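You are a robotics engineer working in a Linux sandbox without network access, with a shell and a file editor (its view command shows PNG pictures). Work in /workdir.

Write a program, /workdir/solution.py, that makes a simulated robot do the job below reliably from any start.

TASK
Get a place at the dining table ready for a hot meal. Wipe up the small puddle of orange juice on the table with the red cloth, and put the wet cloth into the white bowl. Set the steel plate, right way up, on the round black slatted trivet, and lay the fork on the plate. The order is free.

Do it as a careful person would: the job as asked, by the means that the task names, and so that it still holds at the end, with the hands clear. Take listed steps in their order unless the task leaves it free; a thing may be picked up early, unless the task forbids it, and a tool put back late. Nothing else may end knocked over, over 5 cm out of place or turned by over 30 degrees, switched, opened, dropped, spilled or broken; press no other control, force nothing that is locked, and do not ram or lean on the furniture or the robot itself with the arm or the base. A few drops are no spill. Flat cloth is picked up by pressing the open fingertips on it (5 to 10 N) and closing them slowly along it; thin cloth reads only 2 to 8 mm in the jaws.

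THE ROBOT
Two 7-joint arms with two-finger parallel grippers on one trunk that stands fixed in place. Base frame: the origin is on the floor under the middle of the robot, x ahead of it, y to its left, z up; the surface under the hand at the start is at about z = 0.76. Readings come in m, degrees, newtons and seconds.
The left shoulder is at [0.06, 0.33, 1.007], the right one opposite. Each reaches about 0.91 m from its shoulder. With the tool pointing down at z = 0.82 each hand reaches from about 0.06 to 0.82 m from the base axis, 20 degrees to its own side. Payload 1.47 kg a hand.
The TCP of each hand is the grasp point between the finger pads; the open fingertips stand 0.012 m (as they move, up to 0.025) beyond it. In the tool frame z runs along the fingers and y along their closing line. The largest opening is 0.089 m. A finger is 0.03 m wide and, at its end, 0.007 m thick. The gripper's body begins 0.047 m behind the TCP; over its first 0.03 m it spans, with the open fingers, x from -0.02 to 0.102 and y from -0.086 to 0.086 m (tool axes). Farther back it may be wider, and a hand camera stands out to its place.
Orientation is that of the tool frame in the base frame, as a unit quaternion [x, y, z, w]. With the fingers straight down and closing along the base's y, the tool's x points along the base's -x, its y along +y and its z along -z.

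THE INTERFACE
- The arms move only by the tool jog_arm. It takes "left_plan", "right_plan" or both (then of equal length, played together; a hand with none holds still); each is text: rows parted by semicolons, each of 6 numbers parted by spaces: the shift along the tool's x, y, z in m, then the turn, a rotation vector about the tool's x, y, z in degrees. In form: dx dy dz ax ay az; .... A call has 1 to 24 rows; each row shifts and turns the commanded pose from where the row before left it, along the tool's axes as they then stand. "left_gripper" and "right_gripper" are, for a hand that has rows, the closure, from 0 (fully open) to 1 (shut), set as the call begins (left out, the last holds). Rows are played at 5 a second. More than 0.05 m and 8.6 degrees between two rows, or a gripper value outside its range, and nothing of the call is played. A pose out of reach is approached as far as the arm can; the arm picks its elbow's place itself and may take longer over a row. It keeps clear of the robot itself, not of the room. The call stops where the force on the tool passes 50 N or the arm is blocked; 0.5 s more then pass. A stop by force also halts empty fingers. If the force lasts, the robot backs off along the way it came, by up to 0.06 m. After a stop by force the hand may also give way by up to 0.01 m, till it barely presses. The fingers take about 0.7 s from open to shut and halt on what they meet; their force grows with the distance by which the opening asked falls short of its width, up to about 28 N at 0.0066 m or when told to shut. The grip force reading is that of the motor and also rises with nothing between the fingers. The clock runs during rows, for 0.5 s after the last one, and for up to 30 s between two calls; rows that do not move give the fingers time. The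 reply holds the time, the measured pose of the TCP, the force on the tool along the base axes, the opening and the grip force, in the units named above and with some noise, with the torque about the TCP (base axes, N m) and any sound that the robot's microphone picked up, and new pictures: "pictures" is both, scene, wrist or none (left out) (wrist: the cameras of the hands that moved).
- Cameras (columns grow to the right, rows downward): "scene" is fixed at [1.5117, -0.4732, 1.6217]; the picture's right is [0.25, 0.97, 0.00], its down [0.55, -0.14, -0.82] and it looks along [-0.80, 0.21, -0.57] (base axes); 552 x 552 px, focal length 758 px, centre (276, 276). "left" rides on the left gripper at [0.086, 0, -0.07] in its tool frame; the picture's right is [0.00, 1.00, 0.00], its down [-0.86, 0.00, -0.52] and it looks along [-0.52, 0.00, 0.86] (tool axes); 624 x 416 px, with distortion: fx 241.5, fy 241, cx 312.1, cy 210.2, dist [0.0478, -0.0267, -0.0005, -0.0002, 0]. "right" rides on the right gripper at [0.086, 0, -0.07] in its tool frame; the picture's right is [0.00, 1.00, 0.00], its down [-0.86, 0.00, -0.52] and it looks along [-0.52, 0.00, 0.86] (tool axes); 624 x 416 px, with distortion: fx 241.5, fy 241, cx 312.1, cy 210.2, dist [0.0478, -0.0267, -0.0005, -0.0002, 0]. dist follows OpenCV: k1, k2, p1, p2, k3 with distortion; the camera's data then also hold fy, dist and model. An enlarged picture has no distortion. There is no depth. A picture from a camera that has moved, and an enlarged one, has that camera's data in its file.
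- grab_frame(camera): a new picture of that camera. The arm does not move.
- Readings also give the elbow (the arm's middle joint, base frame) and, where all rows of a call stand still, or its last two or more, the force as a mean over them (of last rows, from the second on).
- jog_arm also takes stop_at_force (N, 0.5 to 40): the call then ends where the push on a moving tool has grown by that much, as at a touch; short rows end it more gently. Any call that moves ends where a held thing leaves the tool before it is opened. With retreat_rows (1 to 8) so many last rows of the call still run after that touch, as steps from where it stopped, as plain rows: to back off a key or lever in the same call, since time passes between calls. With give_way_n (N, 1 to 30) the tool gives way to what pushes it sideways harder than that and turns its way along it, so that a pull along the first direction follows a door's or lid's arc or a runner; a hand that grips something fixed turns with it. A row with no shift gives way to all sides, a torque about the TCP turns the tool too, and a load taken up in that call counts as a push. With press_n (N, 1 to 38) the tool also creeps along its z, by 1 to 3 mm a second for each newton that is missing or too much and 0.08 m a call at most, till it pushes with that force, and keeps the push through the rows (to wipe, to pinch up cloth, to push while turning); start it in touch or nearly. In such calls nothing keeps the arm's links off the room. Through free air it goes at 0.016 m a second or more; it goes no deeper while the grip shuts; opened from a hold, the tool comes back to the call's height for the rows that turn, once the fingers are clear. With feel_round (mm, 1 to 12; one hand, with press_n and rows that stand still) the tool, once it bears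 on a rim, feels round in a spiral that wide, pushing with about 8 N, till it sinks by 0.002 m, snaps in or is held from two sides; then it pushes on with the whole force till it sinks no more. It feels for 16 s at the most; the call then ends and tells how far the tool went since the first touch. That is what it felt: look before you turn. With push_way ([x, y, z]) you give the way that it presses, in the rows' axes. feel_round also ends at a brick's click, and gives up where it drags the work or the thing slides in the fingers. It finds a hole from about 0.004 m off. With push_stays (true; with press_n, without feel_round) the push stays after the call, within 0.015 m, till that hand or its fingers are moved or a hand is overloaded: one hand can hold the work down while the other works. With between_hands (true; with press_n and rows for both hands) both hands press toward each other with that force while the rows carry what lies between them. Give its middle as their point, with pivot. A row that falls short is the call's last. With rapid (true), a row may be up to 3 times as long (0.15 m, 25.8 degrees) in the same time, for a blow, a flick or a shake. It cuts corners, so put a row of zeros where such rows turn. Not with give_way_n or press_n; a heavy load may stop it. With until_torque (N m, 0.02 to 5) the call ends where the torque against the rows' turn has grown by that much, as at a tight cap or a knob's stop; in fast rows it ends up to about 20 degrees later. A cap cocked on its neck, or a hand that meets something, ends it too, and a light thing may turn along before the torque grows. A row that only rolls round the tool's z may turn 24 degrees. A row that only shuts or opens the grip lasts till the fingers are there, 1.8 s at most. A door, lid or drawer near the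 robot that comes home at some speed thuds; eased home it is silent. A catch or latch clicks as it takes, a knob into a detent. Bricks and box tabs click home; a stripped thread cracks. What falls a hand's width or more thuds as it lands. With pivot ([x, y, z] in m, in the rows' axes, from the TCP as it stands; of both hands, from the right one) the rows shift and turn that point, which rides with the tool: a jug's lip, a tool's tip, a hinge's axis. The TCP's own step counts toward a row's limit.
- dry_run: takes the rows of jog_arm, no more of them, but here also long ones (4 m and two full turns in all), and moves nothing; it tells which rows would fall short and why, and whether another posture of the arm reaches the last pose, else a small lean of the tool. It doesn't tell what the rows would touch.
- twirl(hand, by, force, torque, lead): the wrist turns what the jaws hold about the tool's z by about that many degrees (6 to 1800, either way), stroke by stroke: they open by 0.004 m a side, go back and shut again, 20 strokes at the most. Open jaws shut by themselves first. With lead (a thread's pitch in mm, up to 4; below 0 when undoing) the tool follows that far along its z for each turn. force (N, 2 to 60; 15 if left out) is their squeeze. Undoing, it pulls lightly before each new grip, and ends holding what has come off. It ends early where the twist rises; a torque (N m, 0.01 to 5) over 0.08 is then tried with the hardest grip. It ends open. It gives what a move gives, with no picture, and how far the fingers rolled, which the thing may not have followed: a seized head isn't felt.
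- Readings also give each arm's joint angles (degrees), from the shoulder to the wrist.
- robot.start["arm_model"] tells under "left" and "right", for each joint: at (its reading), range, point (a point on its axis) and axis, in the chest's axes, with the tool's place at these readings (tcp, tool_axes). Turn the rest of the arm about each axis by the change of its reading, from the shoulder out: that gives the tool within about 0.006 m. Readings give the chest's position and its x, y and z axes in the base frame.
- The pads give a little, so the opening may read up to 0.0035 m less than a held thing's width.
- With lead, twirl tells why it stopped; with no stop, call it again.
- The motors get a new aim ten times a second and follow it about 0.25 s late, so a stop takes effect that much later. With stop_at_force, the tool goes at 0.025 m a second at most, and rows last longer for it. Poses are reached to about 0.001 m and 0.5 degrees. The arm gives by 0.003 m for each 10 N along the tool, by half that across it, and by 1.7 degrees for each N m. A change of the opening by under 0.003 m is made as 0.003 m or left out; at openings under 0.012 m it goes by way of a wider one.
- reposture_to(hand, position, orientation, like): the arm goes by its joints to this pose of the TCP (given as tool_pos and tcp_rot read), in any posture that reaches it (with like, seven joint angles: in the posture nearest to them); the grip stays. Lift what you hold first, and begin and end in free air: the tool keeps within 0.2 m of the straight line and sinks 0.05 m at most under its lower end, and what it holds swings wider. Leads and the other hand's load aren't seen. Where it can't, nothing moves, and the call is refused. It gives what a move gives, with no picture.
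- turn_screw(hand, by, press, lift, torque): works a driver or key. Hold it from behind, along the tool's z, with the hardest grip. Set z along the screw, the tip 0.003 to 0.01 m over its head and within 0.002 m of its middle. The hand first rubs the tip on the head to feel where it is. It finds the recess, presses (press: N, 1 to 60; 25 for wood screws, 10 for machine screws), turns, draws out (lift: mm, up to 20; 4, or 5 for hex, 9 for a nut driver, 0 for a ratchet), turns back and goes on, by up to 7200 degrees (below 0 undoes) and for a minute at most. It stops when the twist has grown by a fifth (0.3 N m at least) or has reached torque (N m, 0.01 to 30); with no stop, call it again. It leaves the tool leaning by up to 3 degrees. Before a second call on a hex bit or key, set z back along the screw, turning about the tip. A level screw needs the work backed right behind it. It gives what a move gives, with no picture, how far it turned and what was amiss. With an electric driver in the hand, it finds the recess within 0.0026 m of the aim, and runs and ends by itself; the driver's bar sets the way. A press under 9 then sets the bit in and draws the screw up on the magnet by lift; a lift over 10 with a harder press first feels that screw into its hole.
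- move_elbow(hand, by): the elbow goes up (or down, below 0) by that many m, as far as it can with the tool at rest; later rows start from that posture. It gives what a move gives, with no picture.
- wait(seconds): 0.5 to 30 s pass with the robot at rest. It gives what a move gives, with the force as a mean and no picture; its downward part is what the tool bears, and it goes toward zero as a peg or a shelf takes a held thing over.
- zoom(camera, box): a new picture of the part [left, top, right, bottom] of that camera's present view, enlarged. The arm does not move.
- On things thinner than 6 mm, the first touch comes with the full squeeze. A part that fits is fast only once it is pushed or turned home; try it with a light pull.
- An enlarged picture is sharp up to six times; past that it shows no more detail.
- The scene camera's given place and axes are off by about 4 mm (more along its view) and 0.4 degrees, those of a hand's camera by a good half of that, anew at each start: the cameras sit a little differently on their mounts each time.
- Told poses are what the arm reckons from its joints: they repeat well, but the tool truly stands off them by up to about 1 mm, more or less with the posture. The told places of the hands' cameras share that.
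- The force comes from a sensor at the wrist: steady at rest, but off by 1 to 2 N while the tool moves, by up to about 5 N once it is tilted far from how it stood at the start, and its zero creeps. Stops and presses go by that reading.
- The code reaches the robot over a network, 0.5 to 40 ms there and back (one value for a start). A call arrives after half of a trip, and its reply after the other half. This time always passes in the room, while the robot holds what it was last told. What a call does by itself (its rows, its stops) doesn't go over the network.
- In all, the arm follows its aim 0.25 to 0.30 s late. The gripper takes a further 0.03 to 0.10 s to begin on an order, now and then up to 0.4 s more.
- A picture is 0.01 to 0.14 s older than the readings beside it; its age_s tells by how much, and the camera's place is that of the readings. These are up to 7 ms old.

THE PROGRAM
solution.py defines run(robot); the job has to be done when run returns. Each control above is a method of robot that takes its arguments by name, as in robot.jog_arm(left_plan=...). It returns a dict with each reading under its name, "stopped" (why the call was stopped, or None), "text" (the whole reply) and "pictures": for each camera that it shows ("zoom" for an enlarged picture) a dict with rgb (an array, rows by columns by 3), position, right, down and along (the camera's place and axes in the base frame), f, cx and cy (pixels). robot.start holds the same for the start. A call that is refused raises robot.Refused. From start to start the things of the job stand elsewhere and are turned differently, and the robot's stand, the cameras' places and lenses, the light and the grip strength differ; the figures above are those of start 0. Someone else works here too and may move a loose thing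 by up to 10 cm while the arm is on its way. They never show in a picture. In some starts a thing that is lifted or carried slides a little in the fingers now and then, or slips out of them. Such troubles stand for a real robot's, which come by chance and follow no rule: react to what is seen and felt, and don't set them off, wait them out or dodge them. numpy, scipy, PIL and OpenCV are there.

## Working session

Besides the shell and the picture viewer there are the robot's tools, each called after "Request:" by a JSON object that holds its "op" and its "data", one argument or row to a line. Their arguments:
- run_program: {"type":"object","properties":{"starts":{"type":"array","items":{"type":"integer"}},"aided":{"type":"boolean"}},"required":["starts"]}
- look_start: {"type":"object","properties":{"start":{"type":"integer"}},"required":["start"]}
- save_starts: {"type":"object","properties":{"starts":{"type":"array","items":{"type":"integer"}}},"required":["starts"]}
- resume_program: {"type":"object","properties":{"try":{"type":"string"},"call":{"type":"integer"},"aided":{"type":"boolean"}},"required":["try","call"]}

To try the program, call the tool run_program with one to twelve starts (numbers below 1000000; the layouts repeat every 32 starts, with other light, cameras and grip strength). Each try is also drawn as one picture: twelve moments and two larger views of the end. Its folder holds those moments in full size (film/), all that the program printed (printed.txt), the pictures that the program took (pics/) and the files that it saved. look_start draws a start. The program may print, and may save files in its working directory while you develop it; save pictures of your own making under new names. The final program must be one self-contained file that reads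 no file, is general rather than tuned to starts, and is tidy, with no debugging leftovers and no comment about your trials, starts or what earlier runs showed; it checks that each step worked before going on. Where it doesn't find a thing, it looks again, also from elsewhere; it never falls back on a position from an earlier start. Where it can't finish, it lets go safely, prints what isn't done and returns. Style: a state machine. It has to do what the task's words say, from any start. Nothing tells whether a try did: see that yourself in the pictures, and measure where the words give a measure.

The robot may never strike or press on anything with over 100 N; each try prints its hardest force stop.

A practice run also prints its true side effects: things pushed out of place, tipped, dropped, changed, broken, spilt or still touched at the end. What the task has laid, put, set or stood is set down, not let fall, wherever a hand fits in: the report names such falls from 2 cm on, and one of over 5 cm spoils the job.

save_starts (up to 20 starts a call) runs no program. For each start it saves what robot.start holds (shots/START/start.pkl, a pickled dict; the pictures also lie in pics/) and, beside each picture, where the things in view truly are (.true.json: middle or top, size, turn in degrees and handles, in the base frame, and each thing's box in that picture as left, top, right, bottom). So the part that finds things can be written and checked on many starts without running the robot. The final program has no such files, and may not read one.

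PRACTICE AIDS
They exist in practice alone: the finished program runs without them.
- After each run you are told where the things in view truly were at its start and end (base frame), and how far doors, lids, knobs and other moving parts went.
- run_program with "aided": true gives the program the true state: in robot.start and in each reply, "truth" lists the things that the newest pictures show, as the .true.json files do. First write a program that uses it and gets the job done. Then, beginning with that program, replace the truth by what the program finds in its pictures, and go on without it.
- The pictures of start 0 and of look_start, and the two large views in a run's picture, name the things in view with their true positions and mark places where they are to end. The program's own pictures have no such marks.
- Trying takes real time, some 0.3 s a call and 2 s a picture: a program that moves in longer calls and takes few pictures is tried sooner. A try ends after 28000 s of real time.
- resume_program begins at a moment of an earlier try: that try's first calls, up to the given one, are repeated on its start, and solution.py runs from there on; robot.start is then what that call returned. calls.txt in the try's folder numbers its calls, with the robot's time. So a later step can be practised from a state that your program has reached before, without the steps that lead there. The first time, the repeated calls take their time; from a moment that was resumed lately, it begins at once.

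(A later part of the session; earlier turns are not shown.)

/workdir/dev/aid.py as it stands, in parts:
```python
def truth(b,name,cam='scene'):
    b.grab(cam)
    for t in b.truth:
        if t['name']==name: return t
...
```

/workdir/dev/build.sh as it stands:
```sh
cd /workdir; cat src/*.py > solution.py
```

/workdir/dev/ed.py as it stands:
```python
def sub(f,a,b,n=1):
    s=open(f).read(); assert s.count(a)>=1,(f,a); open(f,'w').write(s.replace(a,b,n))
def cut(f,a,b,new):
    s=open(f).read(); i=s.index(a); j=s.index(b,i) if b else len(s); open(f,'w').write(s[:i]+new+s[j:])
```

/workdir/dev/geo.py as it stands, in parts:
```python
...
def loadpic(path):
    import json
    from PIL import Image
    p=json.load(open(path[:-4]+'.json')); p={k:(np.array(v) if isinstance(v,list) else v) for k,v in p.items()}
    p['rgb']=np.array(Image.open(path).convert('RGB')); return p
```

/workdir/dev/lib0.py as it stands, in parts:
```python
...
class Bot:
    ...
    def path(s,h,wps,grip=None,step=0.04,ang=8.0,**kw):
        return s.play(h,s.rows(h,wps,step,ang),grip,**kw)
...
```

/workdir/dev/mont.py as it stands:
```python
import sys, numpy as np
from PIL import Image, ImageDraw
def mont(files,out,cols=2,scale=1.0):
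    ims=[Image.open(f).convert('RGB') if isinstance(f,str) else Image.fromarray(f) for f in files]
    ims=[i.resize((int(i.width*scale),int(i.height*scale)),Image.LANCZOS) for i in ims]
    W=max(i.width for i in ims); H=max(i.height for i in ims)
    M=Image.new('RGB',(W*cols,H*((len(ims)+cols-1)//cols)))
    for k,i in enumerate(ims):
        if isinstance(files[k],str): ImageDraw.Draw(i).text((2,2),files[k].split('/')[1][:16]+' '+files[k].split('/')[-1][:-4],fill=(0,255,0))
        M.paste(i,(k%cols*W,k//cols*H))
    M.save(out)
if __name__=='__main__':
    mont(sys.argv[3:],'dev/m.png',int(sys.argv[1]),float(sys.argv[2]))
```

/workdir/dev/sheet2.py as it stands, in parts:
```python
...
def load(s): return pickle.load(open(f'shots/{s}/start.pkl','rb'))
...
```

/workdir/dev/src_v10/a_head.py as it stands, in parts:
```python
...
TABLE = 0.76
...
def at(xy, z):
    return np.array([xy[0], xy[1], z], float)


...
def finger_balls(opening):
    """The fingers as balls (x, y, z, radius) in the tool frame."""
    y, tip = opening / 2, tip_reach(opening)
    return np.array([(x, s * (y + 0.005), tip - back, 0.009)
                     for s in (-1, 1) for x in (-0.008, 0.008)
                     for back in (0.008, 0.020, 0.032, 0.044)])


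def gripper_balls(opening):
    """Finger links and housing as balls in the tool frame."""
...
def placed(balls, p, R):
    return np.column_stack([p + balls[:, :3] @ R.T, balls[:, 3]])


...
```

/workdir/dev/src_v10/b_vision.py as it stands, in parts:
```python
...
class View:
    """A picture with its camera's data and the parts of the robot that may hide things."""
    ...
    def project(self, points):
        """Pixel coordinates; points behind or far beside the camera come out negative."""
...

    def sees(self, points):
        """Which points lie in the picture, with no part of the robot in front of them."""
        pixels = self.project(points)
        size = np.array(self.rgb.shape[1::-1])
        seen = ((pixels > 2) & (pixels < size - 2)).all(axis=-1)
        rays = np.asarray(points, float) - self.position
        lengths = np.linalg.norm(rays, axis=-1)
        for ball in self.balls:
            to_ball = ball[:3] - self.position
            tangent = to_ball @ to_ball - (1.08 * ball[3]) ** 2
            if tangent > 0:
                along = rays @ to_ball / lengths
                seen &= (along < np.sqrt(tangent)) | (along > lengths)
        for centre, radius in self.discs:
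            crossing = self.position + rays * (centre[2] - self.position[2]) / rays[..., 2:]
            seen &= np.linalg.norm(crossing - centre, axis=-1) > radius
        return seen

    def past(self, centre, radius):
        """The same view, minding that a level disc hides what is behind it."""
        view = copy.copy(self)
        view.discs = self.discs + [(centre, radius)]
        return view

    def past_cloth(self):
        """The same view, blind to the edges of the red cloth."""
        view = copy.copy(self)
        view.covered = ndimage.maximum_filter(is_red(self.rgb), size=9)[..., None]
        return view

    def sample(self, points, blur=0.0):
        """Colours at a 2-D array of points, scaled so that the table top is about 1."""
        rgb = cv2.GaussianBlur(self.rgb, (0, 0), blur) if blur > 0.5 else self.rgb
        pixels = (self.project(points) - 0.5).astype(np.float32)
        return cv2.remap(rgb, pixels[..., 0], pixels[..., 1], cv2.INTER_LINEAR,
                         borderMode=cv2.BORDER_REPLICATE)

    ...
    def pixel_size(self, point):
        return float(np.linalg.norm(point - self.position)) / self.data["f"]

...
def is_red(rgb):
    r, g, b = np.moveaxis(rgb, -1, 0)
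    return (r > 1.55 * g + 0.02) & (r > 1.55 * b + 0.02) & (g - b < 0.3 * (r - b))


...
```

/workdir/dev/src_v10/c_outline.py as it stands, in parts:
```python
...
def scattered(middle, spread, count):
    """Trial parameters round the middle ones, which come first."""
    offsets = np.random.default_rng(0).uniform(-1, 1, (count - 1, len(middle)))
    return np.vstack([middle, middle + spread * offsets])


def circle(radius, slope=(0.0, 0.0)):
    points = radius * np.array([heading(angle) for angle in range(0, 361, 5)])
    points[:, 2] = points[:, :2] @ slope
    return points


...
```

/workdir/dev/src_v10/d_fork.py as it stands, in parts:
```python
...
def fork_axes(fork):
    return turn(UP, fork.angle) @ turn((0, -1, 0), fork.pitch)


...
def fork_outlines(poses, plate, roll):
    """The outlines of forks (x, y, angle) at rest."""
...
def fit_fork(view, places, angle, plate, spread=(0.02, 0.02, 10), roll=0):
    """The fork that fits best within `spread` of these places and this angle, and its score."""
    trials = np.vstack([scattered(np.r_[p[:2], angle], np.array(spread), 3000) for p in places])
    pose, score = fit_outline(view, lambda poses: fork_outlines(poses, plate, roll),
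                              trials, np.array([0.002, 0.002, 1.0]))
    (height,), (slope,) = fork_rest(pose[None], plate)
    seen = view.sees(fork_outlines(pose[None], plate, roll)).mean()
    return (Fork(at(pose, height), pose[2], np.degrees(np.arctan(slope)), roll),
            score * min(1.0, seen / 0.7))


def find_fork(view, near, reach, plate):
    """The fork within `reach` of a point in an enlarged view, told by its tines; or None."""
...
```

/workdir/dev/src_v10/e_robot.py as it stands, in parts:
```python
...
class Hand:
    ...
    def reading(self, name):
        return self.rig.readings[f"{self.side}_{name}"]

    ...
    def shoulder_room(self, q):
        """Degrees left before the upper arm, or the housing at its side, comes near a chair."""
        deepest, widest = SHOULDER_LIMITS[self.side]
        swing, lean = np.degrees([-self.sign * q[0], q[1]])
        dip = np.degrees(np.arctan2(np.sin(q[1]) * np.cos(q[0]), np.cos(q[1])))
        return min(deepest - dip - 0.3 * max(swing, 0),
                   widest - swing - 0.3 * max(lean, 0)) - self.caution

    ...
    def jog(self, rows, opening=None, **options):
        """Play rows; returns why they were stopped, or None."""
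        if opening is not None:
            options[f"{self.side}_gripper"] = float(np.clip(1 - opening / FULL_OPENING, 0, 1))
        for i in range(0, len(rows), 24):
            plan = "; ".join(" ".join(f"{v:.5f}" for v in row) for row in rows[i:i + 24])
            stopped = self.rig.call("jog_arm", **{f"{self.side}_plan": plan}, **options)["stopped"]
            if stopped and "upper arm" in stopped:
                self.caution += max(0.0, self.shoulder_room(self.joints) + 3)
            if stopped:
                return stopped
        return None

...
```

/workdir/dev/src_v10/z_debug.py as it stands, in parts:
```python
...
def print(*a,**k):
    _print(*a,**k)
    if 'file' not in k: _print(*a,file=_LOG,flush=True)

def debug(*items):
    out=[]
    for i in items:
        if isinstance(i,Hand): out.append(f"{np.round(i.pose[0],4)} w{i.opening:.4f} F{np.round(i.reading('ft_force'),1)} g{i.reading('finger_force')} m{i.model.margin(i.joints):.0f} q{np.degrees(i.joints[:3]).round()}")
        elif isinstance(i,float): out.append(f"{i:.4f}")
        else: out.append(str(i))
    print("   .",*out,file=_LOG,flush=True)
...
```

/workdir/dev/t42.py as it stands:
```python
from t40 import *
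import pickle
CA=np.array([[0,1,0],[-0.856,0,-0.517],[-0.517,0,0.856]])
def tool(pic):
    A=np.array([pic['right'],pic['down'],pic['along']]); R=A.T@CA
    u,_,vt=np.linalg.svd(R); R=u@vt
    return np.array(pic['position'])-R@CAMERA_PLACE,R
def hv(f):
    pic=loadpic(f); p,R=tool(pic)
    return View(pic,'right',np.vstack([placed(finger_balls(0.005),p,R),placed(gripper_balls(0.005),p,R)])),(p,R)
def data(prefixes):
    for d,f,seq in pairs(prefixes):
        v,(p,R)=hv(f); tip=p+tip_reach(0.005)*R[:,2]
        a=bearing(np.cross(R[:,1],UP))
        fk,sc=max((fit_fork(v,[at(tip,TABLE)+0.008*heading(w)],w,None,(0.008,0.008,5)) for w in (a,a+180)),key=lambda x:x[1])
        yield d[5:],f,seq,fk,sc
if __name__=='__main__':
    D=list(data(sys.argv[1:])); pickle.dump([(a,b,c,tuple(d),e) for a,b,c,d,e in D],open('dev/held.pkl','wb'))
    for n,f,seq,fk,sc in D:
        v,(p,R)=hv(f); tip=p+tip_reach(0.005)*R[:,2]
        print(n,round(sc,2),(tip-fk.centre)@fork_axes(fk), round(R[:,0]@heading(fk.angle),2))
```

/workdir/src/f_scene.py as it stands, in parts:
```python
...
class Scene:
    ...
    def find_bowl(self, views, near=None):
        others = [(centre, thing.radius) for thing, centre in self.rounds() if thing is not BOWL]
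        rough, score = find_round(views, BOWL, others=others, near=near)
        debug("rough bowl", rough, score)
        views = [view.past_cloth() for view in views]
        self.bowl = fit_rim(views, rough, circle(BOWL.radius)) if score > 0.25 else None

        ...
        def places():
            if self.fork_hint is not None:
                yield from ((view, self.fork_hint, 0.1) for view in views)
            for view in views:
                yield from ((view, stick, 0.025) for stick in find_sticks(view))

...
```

```bash
cd /workdir && python3 dev/mont.py 3 0.75 runs/052_start413/pics/{163_right,168_right,170_scene,185_right,187_scene,194_right,198_right,200_scene,206_right}.png
```

```text
(no output)
```

View /workdir/dev/m.png

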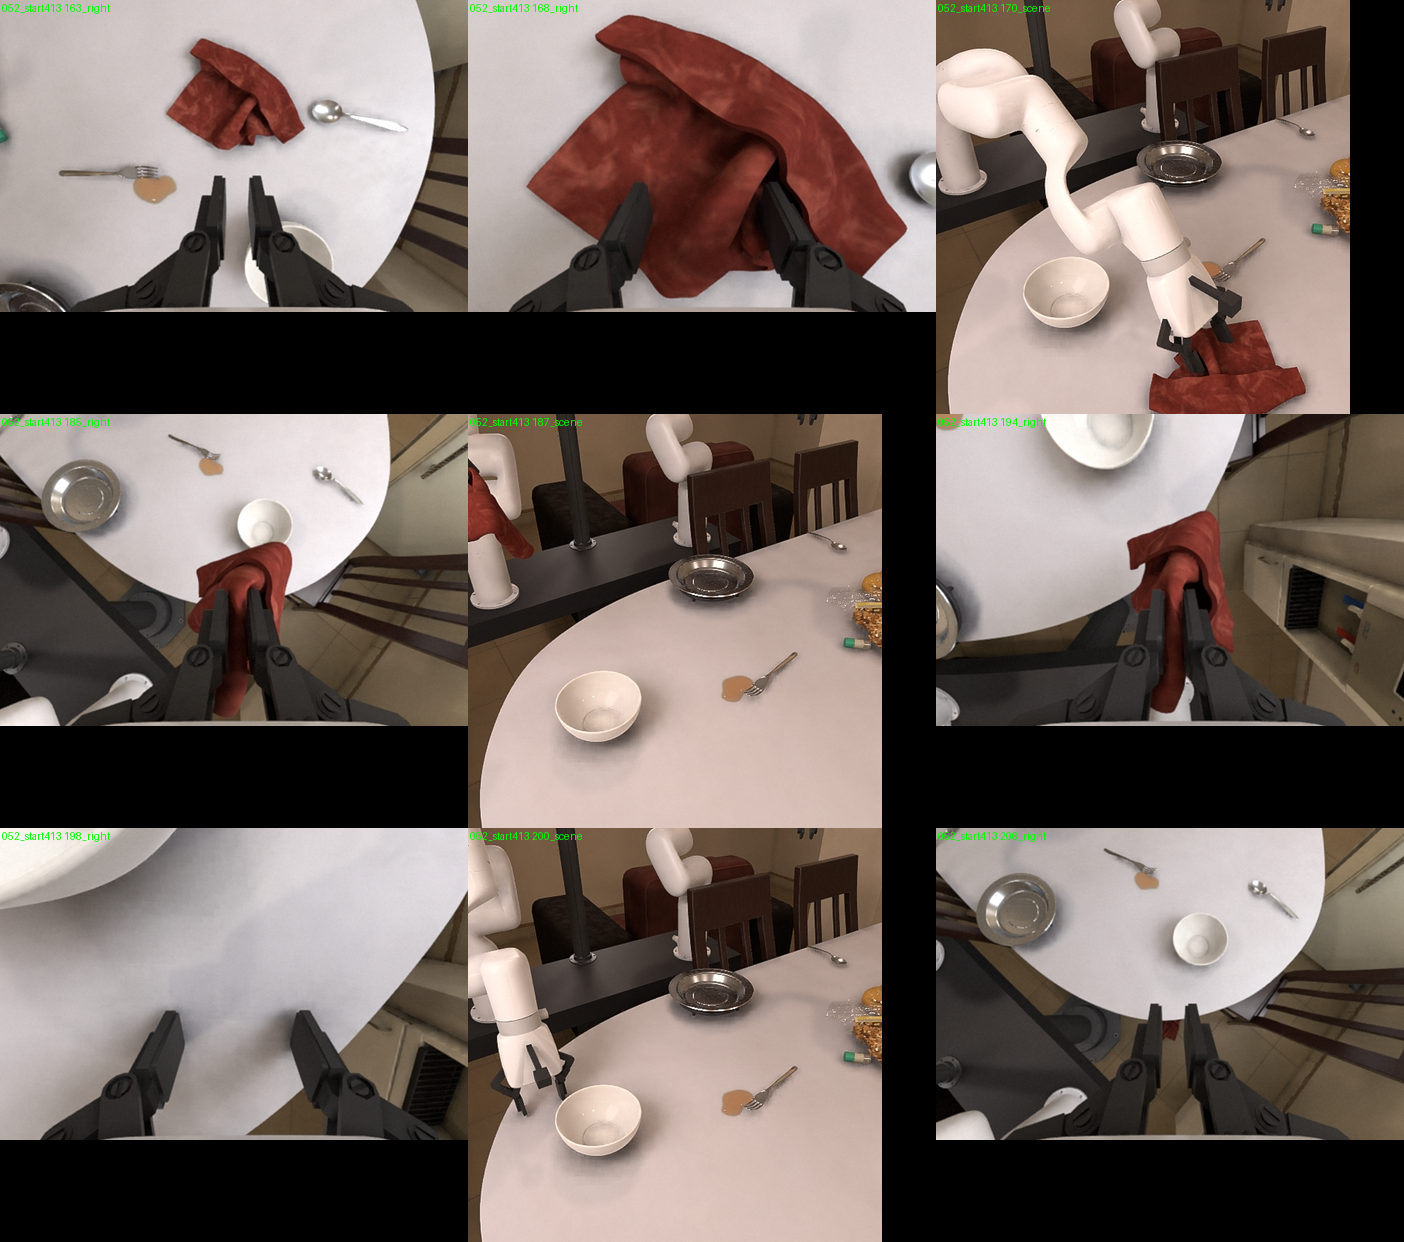

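```bash
cd /workdir && ls runs/052_start412/pics | grep png | sort -n | sed 's/.png//' | sed -n 20,62p | tr '\n' ' '; python3 dev/mont.py 3 0.75 runs/052_start413/pics/{057_zoom,062_left,081_zoom,086_left,111_zoom,116_left,138_zoom,154_right,128_right}.png
```

```text
034_right 035_left 036_scene 046_right 047_left 048_scene 049_zoom 050_zoom 051_zoom 052_zoom 056_right 057_zoom 062_right 069_right 070_left 071_scene 072_zoom 073_zoom 074_zoom 075_zoom 079_right 080_zoom 085_right 093_right 094_left 095_scene 096_zoom 097_zoom 098_zoom 099_zoom 103_right 104_zoom 109_right 116_right 118_right 121_right 122_left 123_scene 125_right 126_left 127_scene 129_right 130_left 
```

View /workdir/dev/m.png

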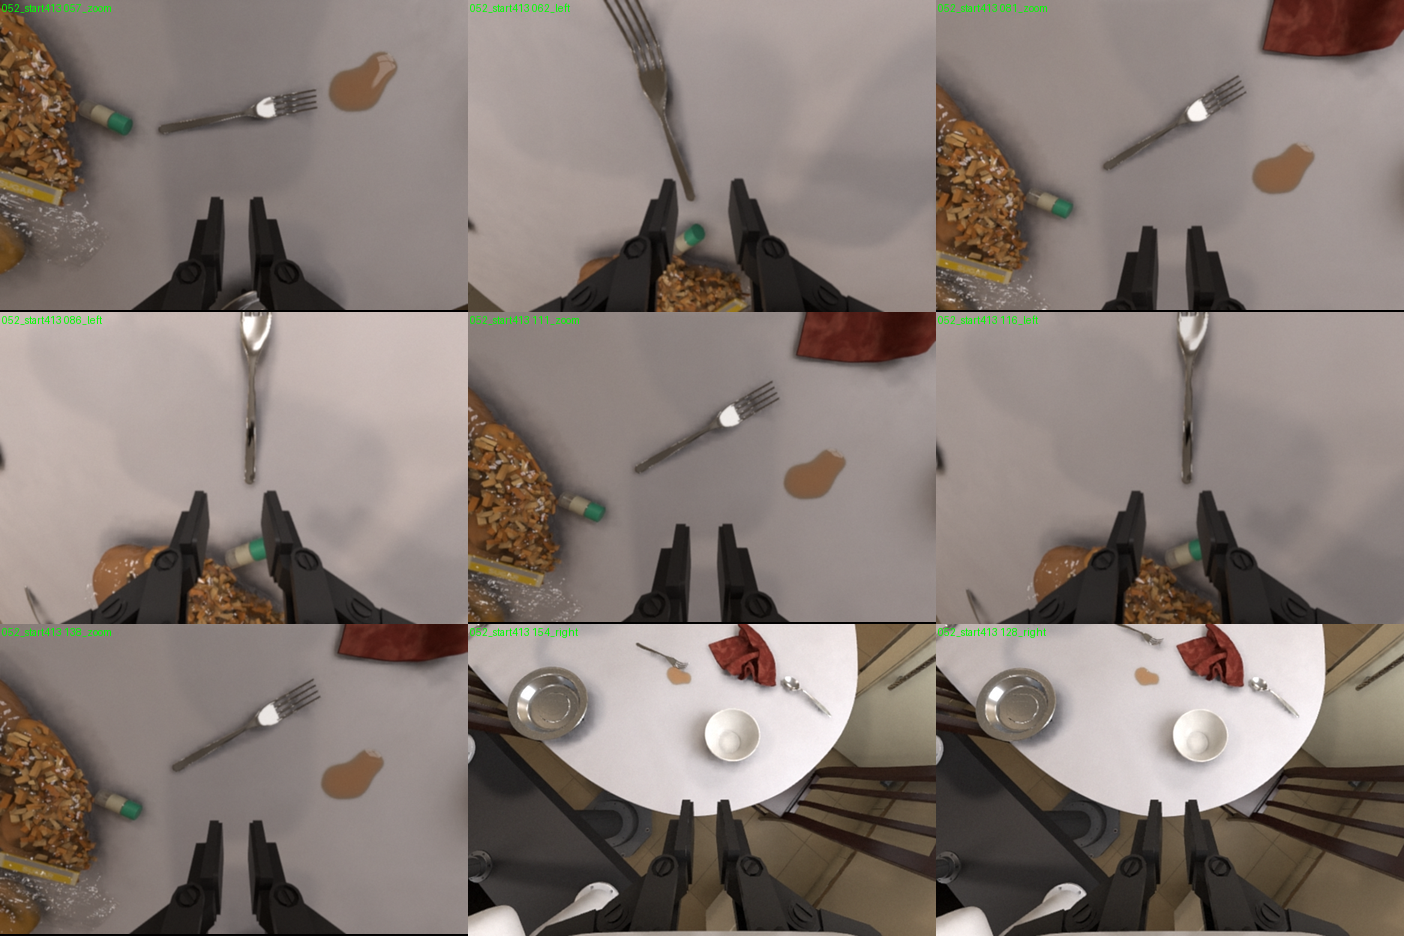

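```bash
cd /workdir && python3 dev/mont.py 3 0.75 runs/052_start412/pics/{057_zoom,062_right,080_zoom,085_right,104_zoom,109_right}.png; python3 - <<'EOF'
exec(open('dev/ed.py').read())
sub('src/e_robot.py','''            if stopped and "upper arm" in stopped:
''','''            if stopped and "upper arm" in stopped:
                debug("blocked", self, np.degrees(self.joints), self.shoulder_room(self.joints), self.reading("elbow"))
''')
EOF
sh dev/build.sh
```

```text
(no output)
```

View /workdir/dev/m.png

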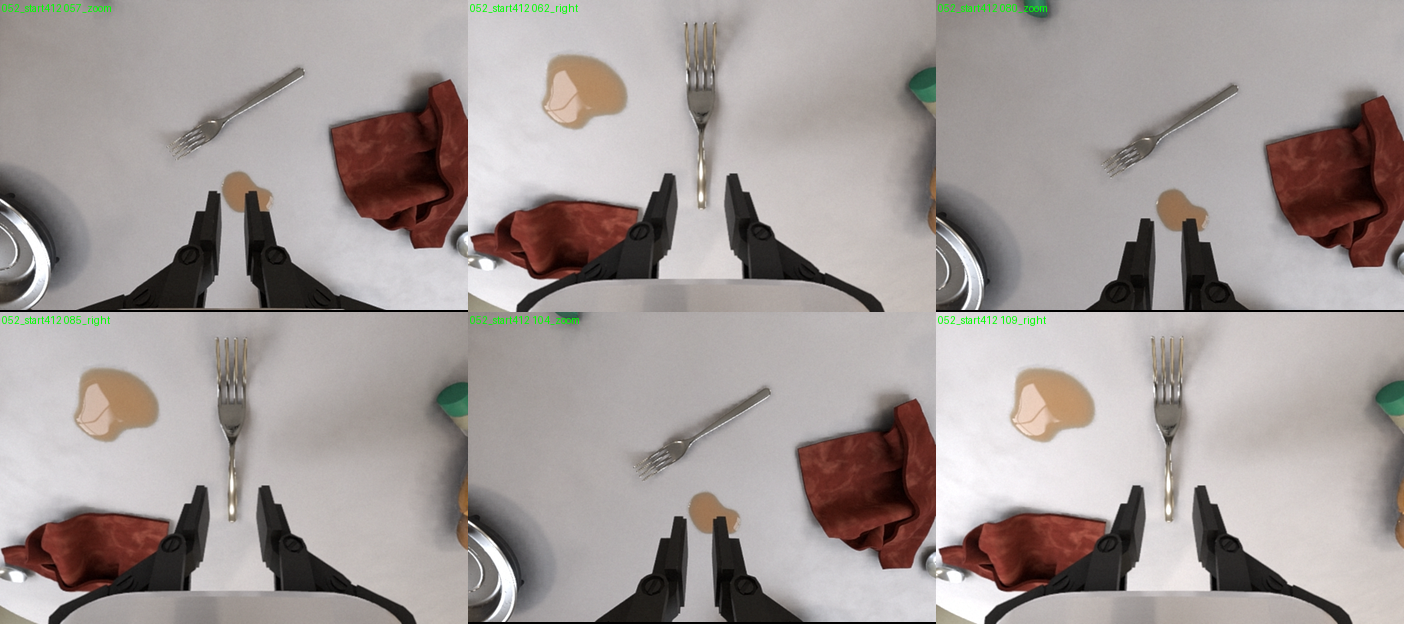

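Request:
{"op": "run_program", "data": {
  "starts": [413,412]
}}

```text
start 413: the program ran to its end; ended at 155 s after 150 calls; force stops 0; side effects: none; picture: runs/053_start413/film.png
truly, at the start (base frame, m): red cloth middle [0.908, -0.151, 0.773], its own corners [[0.857, -0.02, 0.763], [0.831, -0.169, 0.766], [0.851, -0.242, 0.783], [0.966, -0.049, 0.781]], 51% lying open; cereal bowl middle [0.65, -0.29, 0.794], turned -90.0 degrees; steel plate middle [0.39, -0.106, 0.774], turned 72.0 degrees; trivet middle [0.37, 0.17, 0.769], turned -90.0 degrees; fork middle [0.72, 0.139, 0.771], turned -95.0 degrees
truly, at the end (base frame, m): red cloth middle [0.646, -0.292, 0.8], its own corners [[0.615, -0.247, 0.794], [0.6, -0.298, 0.829], [0.607, -0.289, 0.815], [0.642, -0.275, 0.775]], 18% lying open; cereal bowl middle [0.65, -0.29, 0.794], turned -90.0 degrees; steel plate middle [0.371, 0.17, 0.792], turned 73.0 degrees; trivet middle [0.37, 0.17, 0.769], turned -90.0 degrees; fork middle [0.365, 0.19, 0.801], turned -79.0 degrees
   0.0 s  begin
   7.4 s  survey
   7.4 s  take_plate
  25.6 s  set_plate
  38.2 s  survey
  44.4 s  take_fork
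  68.2 s  lay_fork
  82.8 s  survey
  87.4 s  take_cloth
 110.7 s  wipe
 129.2 s  stow_cloth
 140.0 s  survey
 151.1 s  finish
The place is ready.

start 412: the program ran to its end; ended at 171 s after 165 calls; force stops 0; side effects: none; picture: runs/053_start412/film.png
truly, at the start (base frame, m): red cloth middle [0.677, -0.536, 0.773], its own corners [[0.733, -0.408, 0.763], [0.609, -0.495, 0.766], [0.572, -0.561, 0.783], [0.79, -0.505, 0.781]], 51% lying open; cereal bowl middle [0.396, -0.452, 0.794], turned -135.0 degrees; steel plate middle [0.303, -0.217, 0.774], turned 75.0 degrees; trivet middle [0.523, 0.071, 0.769], turned -135.0 degrees; fork middle [0.743, -0.281, 0.771], turned 126.0 degrees; spoon middle [0.531, -0.708, 0.768], turned 45.0 degrees
truly, at the end (base frame, m): red cloth middle [0.398, -0.437, 0.804], its own corners [[0.369, -0.408, 0.792], [0.345, -0.426, 0.823], [0.35, -0.434, 0.787], [0.426, -0.389, 0.829]], 18% lying open; cereal bowl middle [0.397, -0.451, 0.794], turned -135.0 degrees; steel plate middle [0.525, 0.075, 0.792], turned 40.0 degrees; trivet middle [0.523, 0.071, 0.769], turned -135.0 degrees; fork middle [0.538, 0.061, 0.801], turned 125.0 degrees
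   0.0 s  begin
   9.7 s  survey
   9.7 s  take_plate
  28.7 s  set_plate
  41.0 s  survey
  46.4 s  take_fork
          the fork is no longer where it was
  59.9 s  let_go
  62.8 s  survey
  67.5 s  take_fork
  91.3 s  lay_fork
 104.6 s  survey
 109.4 s  take_cloth
 129.0 s  wipe
 146.2 s  stow_cloth
 156.3 s  survey
 167.1 s  finish
The place is ready.
```

```bash
cd /workdir && grep -E "fit |fork|hover|cost" runs/053_start412/log.txt | cut -c1-220 | head -20; cat > dev/t57.py <<'EOF'
from t42 import *
ims=[]
t=truth(412%32); c=at(t['fork']['centre'],TABLE); print(c,t['fork']['yaw'])
for f in ('052_start412/pics/062_right','052_start412/pics/085_right','052_start412/pics/109_right'):
    pic=loadpic('runs/'+f+'.png'); p,R=tool(pic); v=View(pic,'right',np.vstack([placed(finger_balls(0.035),p,R),placed(gripper_balls(0.035),p,R)]))
    fk,s=fit_fork(v,[c],t['fork']['yaw'],None); print(fk,s)
    im=u8(v.rgb).copy()
    o=fork_outlines(np.array([[*fk.centre[:2],fk.angle]]),None,0)[0]
    for q,s in zip(v.project(o),v.sees(o)): cv2.circle(im,tuple(int(x) for x in q),1,(255,0,0) if s else (0,0,255),-1)
    o=fork_outlines(np.array([[*c[:2],t['fork']['yaw']]]),None,0)[0]
    for q,s in zip(v.project(o),v.sees(o)): cv2.circle(im,tuple(int(x) for x in q),1,(0,255,0),-1)
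    ims.append(cv2.resize(im[:320,210:410],None,fx=2.2,fy=2.2))
for f in ('057','080','104'):
    f=f'runs/052_start412/pics/{f}_zoom.png'
    pic=loadpic(f); v=View(pic,'right',np.zeros((0,4))); fk=find_fork(v,c,0.1,None); print(fk)
mont(ims,'dev/m.png',3,1.0)
EOF
python3 dev/t57.py
```

```text
   . fit right [ 0.74 -0.28  0.76] 125.5447 0.0000 0.6832 1
   . plate [ 0.305 -0.216  0.786] trivet [0.526 0.071 0.777] bowl [ 0.4   -0.447  0.827] fork (array([ 0.74, -0.28,  0.76]), 126) cloth (array([ 0.684, -0.517]), 0.0286) puddle (array([ 0.628, -0.304]), 0.00303) dry Fals
   . fit right [ 0.741 -0.283  0.76 ] 125.3554 0.0000 0.6519 1
   . plate [0.526 0.075 0.803] trivet [0.526 0.073 0.777] bowl [ 0.399 -0.447  0.827] fork (array([ 0.741, -0.283,  0.76 ]), 125) cloth (array([ 0.684, -0.517]), 0.0286) puddle (array([ 0.631, -0.302]), 0.00334) dry Fals
  46.4 s  take_fork
   . fit right [ 0.744 -0.283  0.76 ] 125.7395 0.0000 0.5658 1
   . cost 0.0000 0.6858
   . fork Fork(centre=array([ 0.744, -0.283,  0.76 ]), angle=np.float64(125.73954521746478), pitch=np.float64(0.0), roll=0) right (-0.008, 0, 0, 1)
   . hover Fork(centre=array([ 0.768, -0.29 ,  0.76 ]), angle=np.float64(137.84757790132343), pitch=np.float64(0.0), roll=0) 0.4405
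          the fork is no longer where it was
   . fit right [ 0.74  -0.279  0.76 ] 125.0735 0.0000 0.6652 1
   . plate [0.526 0.075 0.803] trivet [0.526 0.073 0.777] bowl [ 0.4   -0.447  0.827] fork (array([ 0.74 , -0.279,  0.76 ]), 125) cloth (array([ 0.684, -0.517]), 0.0286) puddle (array([ 0.631, -0.302]), 0.00334) dry Fals
  67.5 s  take_fork
   . fit right [ 0.741 -0.278  0.76 ] 125.3221 0.0000 0.5608 1
   . cost 0.0000 0.6830
   . fork Fork(centre=array([ 0.741, -0.278,  0.76 ]), angle=np.float64(125.32212734147119), pitch=np.float64(0.0), roll=0) right (-0.008, 0, 0, 1)
   . hover Fork(centre=array([ 0.758, -0.29 ,  0.76 ]), angle=np.float64(131.37994543898992), pitch=np.float64(0.0), roll=0) 0.3541
  91.3 s  lay_fork
   . fit right [0.543 0.056 0.789] 122.7661 -9.6995 0.5230 1
   . plate [0.526 0.075 0.803] trivet [0.526 0.073 0.777] bowl [ 0.4   -0.447  0.827] fork (array([0.543, 0.056, 0.789]), 123) cloth (array([ 0.684, -0.517]), 0.0286) puddle (array([ 0.631, -0.302]), 0.00334) dry False i
[ 0.743 -0.281  0.76 ] 126.0
Fork(centre=array([ 0.765, -0.293,  0.76 ]), angle=np.float64(133.79348258123028), pitch=np.float64(0.0), roll=0) 0.34721140263079286
Fork(centre=array([ 0.76 , -0.289,  0.76 ]), angle=np.float64(132.49903563297306), pitch=np.float64(0.0), roll=0) 0.33176546590460354
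Fork(centre=array([ 0.765, -0.295,  0.76 ]), angle=np.float64(131.6241739964057), pitch=np.float64(0.0), roll=0) 0.33579873591081516
Fork(centre=array([ 0.741, -0.278,  0.76 ]), angle=np.float64(125.2343750750139), pitch=np.float64(0.0), roll=0)
Fork(centre=array([ 0.739, -0.278,  0.76 ]), angle=np.float64(126.3126984122569), pitch=np.float64(0.0), roll=0)
Fork(centre=array([ 0.741, -0.28 ,  0.76 ]), angle=np.float64(126.26637996649123), pitch=np.float64(0.0), roll=0)
```

View /workdir/dev/m.png

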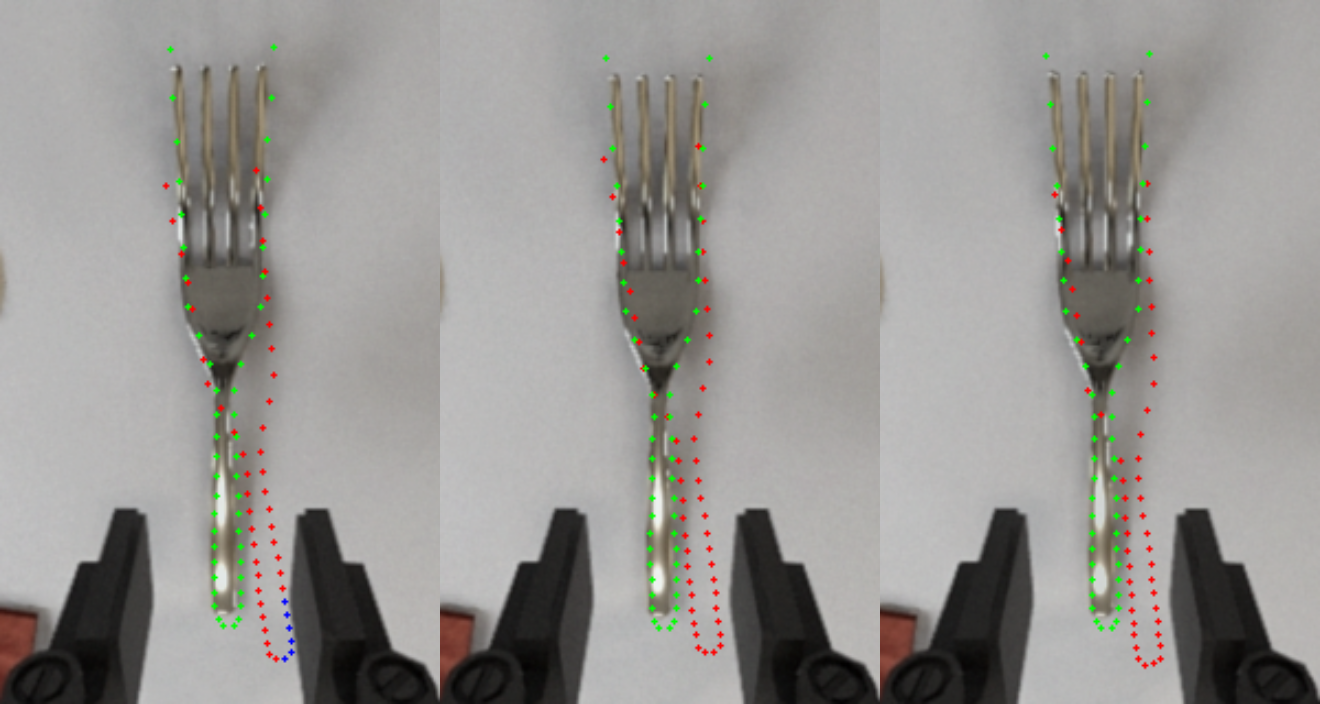

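```bash
cd /workdir && cat > dev/t58.py <<'EOF'
from t42 import *
from multiprocessing import Pool
def cases():
    for d in sorted(glob.glob('runs/0*')):
        if int(d[5:8])<16 or 'start' not in d: continue
        fs=sorted(glob.glob(d+'/pics/*.png'),key=lambda f:int(os.path.basename(f).split('_')[0]))
        num=[int(os.path.basename(f).split('_')[0]) for f in fs]; cam=[os.path.basename(f)[:-4].split('_')[1] for f in fs]
        t=truth(int(d.split('start')[1])%32)
        for i in range(2,len(fs)-1):
            if cam[i]=='zoom' and cam[i-1] in('left','right') and num[i-2]<num[i-1]-1 and 40<num[i]<66 and cam[i+1] in('left','right'):
                pic=json.load(open(fs[i+1][:-4]+'.json'))
                if pic['position'][2]<1.0: yield d[5:],fs[i+1],t
                break
def one(c):
    n,f,t=c; pic=loadpic(f); p,R=tool(pic); v=View(pic,'right',np.vstack([placed(finger_balls(0.035),p,R),placed(gripper_balls(0.035),p,R)]))
    c=at(t['fork']['centre'],TABLE); rng=np.random.default_rng(1)
    fk,s=fit_fork(v,[c+np.r_[rng.normal(size=2)*0.003,0]],t['fork']['yaw']+rng.normal(),None)
    d=(fk.centre-c)@fork_axes(fk)*1000
    return n,f,round(d[0]),round(d[1]),round((fk.angle-t['fork']['yaw']+180)%360-180),round(s,2)
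if __name__=='__main__':
    with Pool(os.cpu_count()) as p: R=p.map(one,list(cases()))
    ok=[r for r in R if abs(r[2])<10 and abs(r[3])<5 and abs(r[4])<4]
    print(len(ok),'of',len(R),np.percentile([r[5] for r in ok],[0,3,10,50]),np.percentile(np.abs([r[2:5] for r in ok]),[50,95],axis=0))
    print([(r[0],*r[2:]) for r in R if r not in ok])
EOF
python3 dev/t58.py; python3 - <<'EOF'
exec(open('dev/ed.py').read())
f='src/b_vision.py'
cut(f,'    def past_cloth(self):','    def sample(self','''    def blind_to(self, pixels):
        """The same view, with no edges on or near a mask of its pixels."""
        view = copy.copy(self)
        view.covered = ndimage.maximum_filter(pixels, size=13)[..., None]
        return view

    def hidden_pixels(self, point):
        """Where in the picture the robot hides what is as far off as a point."""
        c, size = self.data, self.rgb.shape[:2]
        rows, columns = np.indices(size)[:, 2::4, 2::4]
        rays = np.dstack([columns - c["cx"], rows - c["cy"], np.full(rows.shape, c["f"])])
        hidden = self.behind_robot(self.position + self.pixel_size(point) * rays @ self.axes)
        return cv2.resize(hidden.astype(np.uint8), size[::-1]) > 0

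''')
cut(f,'    def sees(self, points):','    def past(self','''    def behind_robot(self, points):
        rays = np.asarray(points, float) - self.position
        lengths = np.linalg.norm(rays, axis=-1)
        hidden = np.zeros(lengths.shape, bool)
        for ball in self.balls:
            to_ball = ball[:3] - self.position
            tangent = to_ball @ to_ball - (1.08 * ball[3]) ** 2
            if tangent > 0:
                along = rays @ to_ball / lengths
                hidden |= (along > np.sqrt(tangent)) & (along < lengths)
        return hidden

    def sees(self, points):
        """Which points lie in the picture, with no part of the robot in front of them."""
        pixels, rays = self.project(points), np.asarray(points, float) - self.position
        size = np.array(self.rgb.shape[1::-1])
        seen = ((pixels > 2) & (pixels < size - 2)).all(axis=-1) & ~self.behind_robot(points)
        for centre, radius in self.discs:
            crossing = self.position + rays * (centre[2] - self.position[2]) / rays[..., 2:]
            seen &= np.linalg.norm(crossing - centre, axis=-1) > radius
        return seen

''')
sub('src/f_scene.py','view.past_cloth() for view','view.blind_to(is_red(view.rgb)) for view')
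sub('src/d_fork.py','''    trials = np.vstack([scattered(np.r_[p[:2], angle]''','''    view = view.blind_to(view.hidden_pixels(places[0]))
    trials = np.vstack([scattered(np.r_[p[:2], angle]''')
EOF
python3 dev/t58.py
```

```text
148 of 165 [0.5   0.534 0.56  0.64 ] [[2.  1.5 0. ]
 [7.  3.  2. ]]
[('016_start196', -3, -5, 2, 0.55), ('017_start205', -13, 4, -4, 0.49), ('018_start216', -13, 0, -1, 0.57), ('029_start1', 25, 14, 9, 0.0), ('029_start2', -2, 32, -9, np.float64(0.42)), ('033_start341', -6, 4, -5, 0.49), ('033_start342', -6, -8, 4, 0.46), ('040_start196', 0, -5, 3, 0.55), ('043_start361', -11, -1, 0, 0.42), ('047_start376', -10, 1, 0, 0.6), ('048_start380', -2, -2, 4, 0.47), ('049_start403', 20, -1, 2, 0.59), ('051_start406', -8, -5, 6, 0.46), ('052_start412', -15, -6, 6, 0.32), ('052_start413', 8, 23, 2, 0.42), ('052_start423', -4, -5, 5, 0.49), ('053_start412', -20, -6, 6, 0.35)]
155 of 165 [0.48  0.496 0.55  0.63 ] [[2. 1. 0.]
 [6. 3. 2.]]
[('016_start196', -3, -5, 2, 0.55), ('029_start1', -10, 16, 2, 0.0), ('029_start2', -2, 32, -8, 0.37), ('033_start341', -6, 4, -5, 0.49), ('040_start196', 0, -5, 3, 0.55), ('043_start361', -13, -2, 0, 0.42), ('047_start376', -10, 1, 0, 0.6), ('049_start403', 20, -3, 3, 0.58), ('052_start413', 9, 22, 3, 0.4), ('052_start423', -4, -5, 5, 0.48)]
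```

```bash
cd /workdir && cat > dev/t59.py <<'EOF'
from t42 import *
for d in sys.argv[1:]:
    fs=sorted(glob.glob('runs/'+d+'/pics/*.png'),key=lambda f:int(os.path.basename(f).split('_')[0]))
    num=[int(os.path.basename(f).split('_')[0]) for f in fs]; cam=[os.path.basename(f)[:-4].split('_')[1] for f in fs]
    t=truth(int(d.split('start')[1])%32); c=at(t['fork']['centre'],TABLE); print(d,c,round(t['fork']['yaw']))
    for i in range(2,len(fs)-1):
        if cam[i]=='zoom' and cam[i-1] in('left','right') and num[i-2]<num[i-1]-1 and cam[i+1] in('left','right'):
            pic=loadpic(fs[i-1]); p,R=tool(pic); v=View(loadpic(fs[i]),'right',np.vstack([placed(finger_balls(0.015),p,R),placed(gripper_balls(0.015),p,R)]))
            fk=find_fork(v,c,0.1,None)
            if fk is None: print('   ',num[i],None); continue
            pic=loadpic(fs[i+1]); p,R=tool(pic); v=View(pic,'right',np.vstack([placed(finger_balls(0.035),p,R),placed(gripper_balls(0.035),p,R)]))
            h,s=fit_fork(v,[fk.centre],fk.angle,None)
            print('   ',num[i],cam[i+1],fk.centre,round(fk.angle),'hover',h.centre,round(h.angle),round(s,2),'tool z in fork axes',fork_axes(fk).T@R[:,2],'at',(p-fk.centre)@fork_axes(fk))
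EOF
python3 dev/t59.py 048_start383 049_start403 050_start410 050_start411 052_start421 052_start413 049_start392
```

```text
048_start383 [0.775 0.055 0.76 ] -150
    55 right [0.779 0.056 0.76 ] 210 hover [0.77  0.051 0.76 ] 210 0.68 tool z in fork axes [-0.561 -0.007 -0.828] at [0.007 0.001 0.097]
    88 right [0.81  0.094 0.76 ] 209 hover [0.804 0.092 0.76 ] 209 0.69 tool z in fork axes [-0.699 -0.091 -0.709] at [0.008 0.003 0.103]
049_start403 [0.706 0.086 0.76 ] 176
    55 left [0.706 0.085 0.76 ] 176 hover [0.686 0.088 0.76 ] 178 0.59 tool z in fork axes [-0.209 -0.002 -0.978] at [-0.005  0.001  0.097]
    82 left [0.609 0.086 0.76 ] 169 hover [0.609 0.084 0.76 ] 170 0.57 tool z in fork axes [ 0.006 -0.116 -0.993] at [-0.008  0.005  0.097]
050_start410 [ 0.63  -0.058  0.76 ] 92
    54 right [ 0.63  -0.058  0.76 ] 92 hover [ 0.631 -0.056  0.76 ] 92 0.68 tool z in fork axes [-0.003  0.003 -1.   ] at [-0.007 -0.     0.094]
    84 right [ 0.613 -0.01   0.76 ] 96 hover [ 0.614 -0.017  0.76 ] 97 0.53 tool z in fork axes [ 0.004  0.003 -1.   ] at [-0.007 -0.     0.093]
050_start411 [0.706 0.095 0.76 ] 10
    54 left [0.707 0.095 0.76 ] 10 hover [0.708 0.094 0.76 ] 9 0.72 tool z in fork axes [ 0.213 -0.002 -0.977] at [-0.013  0.     0.098]
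    81 left [0.758 0.122 0.76 ] 15 hover [0.76  0.123 0.76 ] 15 0.66 tool z in fork axes [ 0.411 -0.004 -0.912] at [-0.018  0.001  0.099]
052_start421 [ 0.526 -0.16   0.76 ] -139
    58 right [ 0.522 -0.162  0.76 ] 221 hover [ 0.523 -0.162  0.76 ] 221 0.6 tool z in fork axes [ 0.003 -0.011 -1.   ] at [-0.004  0.001  0.094]
    86 right [ 0.526 -0.16   0.76 ] 221 hover [ 0.523 -0.161  0.76 ] 221 0.6 tool z in fork axes [-0.003 -0.002 -1.   ] at [ 0.001 -0.     0.094]
    113 right [ 0.467 -0.102  0.76 ] 212 hover [ 0.468 -0.103  0.76 ] 212 0.53 tool z in fork axes [-0.207  0.001 -0.978] at [-0.003  0.001  0.096]
052_start413 [0.72  0.139 0.76 ] -96
    57 left [0.718 0.14  0.76 ] 265 hover [0.742 0.128 0.76 ] 267 0.4 tool z in fork axes [-0.006  0.123 -0.992] at [-0.008 -0.003  0.098]
    81 left [0.802 0.114 0.76 ] 283 hover [0.802 0.108 0.76 ] 283 0.6 tool z in fork axes [ 0.201  0.22  -0.955] at [-0.081 -0.006  0.102]
    111 left [0.803 0.114 0.76 ] 282 hover [0.804 0.108 0.76 ] 282 0.59 tool z in fork axes [ 0.199  0.224 -0.954] at [-0.081 -0.005  0.104]
    138 right [0.803 0.113 0.76 ] 283 hover [0.813 0.102 0.76 ] 277 0.0 tool z in fork axes [-0.316  0.556 -0.769] at [ 0.399 -0.472  0.429]
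    253 left [0.721 0.07  0.76 ] 284 hover [0.721 0.078 0.76 ] 284 0.64 tool z in fork axes [ 0.209  0.12  -0.971] at [-0.013 -0.004  0.101]
049_start392 [0.67 0.15 0.76] -90
    55 left [0.669 0.151 0.76 ] 271 hover [0.671 0.153 0.76 ] 270 0.74 tool z in fork axes [ 0.002 -0.001 -1.   ] at [-0.01   0.001  0.096]
    89 left [0.61  0.156 0.76 ] 271 hover [0.612 0.155 0.76 ] 271 0.74 tool z in fork axes [-0.001 -0.002 -1.   ] at [-0.009 -0.     0.097]
```

```bash
cd /workdir && ls dev/*.py | tr '\n' ' '; grep -n "class\|def " dev/fake.py 2>/dev/null | head; cat dev/tab.py | head -20; cat dev/fault.py | head -60
```

```text
dev/aid.py dev/common.py dev/ed.py dev/ends.py dev/exp1.py dev/exp2.py dev/fault.py dev/faults.py dev/final_1.py dev/final_2.py dev/final_3.py dev/final_4.py dev/final_5.py dev/final_6.py dev/geo.py dev/kin.py dev/last_fault.py dev/lib0.py dev/mont.py dev/sheet.py dev/sheet2.py dev/t1.py dev/t10.py dev/t11.py dev/t12.py dev/t13.py dev/t14.py dev/t15.py dev/t16.py dev/t17.py dev/t18.py dev/t18b.py dev/t19.py dev/t2.py dev/t20.py dev/t21.py dev/t22.py dev/t23.py dev/t24.py dev/t25.py dev/t26.py dev/t27.py dev/t28.py dev/t29.py dev/t3.py dev/t30.py dev/t31.py dev/t32.py dev/t33.py dev/t4.py dev/t40.py dev/t41.py dev/t42.py dev/t43.py dev/t44.py dev/t45.py dev/t46.py dev/t47.py dev/t48.py dev/t49.py dev/t5.py dev/t50.py dev/t51.py dev/t52.py dev/t53.py dev/t54.py dev/t55.py dev/t56.py dev/t57.py dev/t58.py dev/t59.py dev/t6.py dev/t7.py dev/t8.py dev/t9.py dev/tab.py dev/unused.py dev/v1.py import pickle, json, numpy as np
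def load(s): return pickle.load(open(f'shots/{s}/start.pkl','rb'))
def truth(s):
    T={}
    for c in ('scene','left','right'):
        for t in json.load(open(f'shots/{s}/pics/000_{c}.true.json'))['things']: T.setdefault(t['name'],t)
    return T
if __name__=='__main__':
  for s in range(32):
    T=truth(s); d=load(s)
    o=f'{s:2d} '
    for n in ('red cloth','cereal bowl','steel plate','trivet','fork'):
        t=T.get(n)
        if t is None: o+=f'{n}:none '; continue
        o+=f"{n[:2]}{np.round(t['centre'][:2],2).tolist()}"
        if n=='red cloth': o+=f" top{t['top_z']:.3f} op{t['lies_open']} "
        elif n=='fork': o+=f" y{t['yaw']:.0f} t{t['tilt']} {t['size']} {t['foot_top_z']}"
        else: o+=f" {t['size'][0]},{t['size'][2]} t{t['tilt']} "
    print(o, set(T)-{'red cloth','cereal bowl','steel plate','trivet','fork'})
  for s in range(32):
# usage: fault.py start:name ...
import sys,os; sys.path.insert(0,'dev'); from tab import truth
os.system('sh dev/build.sh')
F=[(truth(int(a.split(':')[0])%32)['steel plate']['centre'],a.split(':')[1]) for a in sys.argv[1:]]
open('solution.py','a').write(f'\nFAULTS={[(list(map(float,c)),n) for c,n in F]}\n'+open('dev/faults.py').read())
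```

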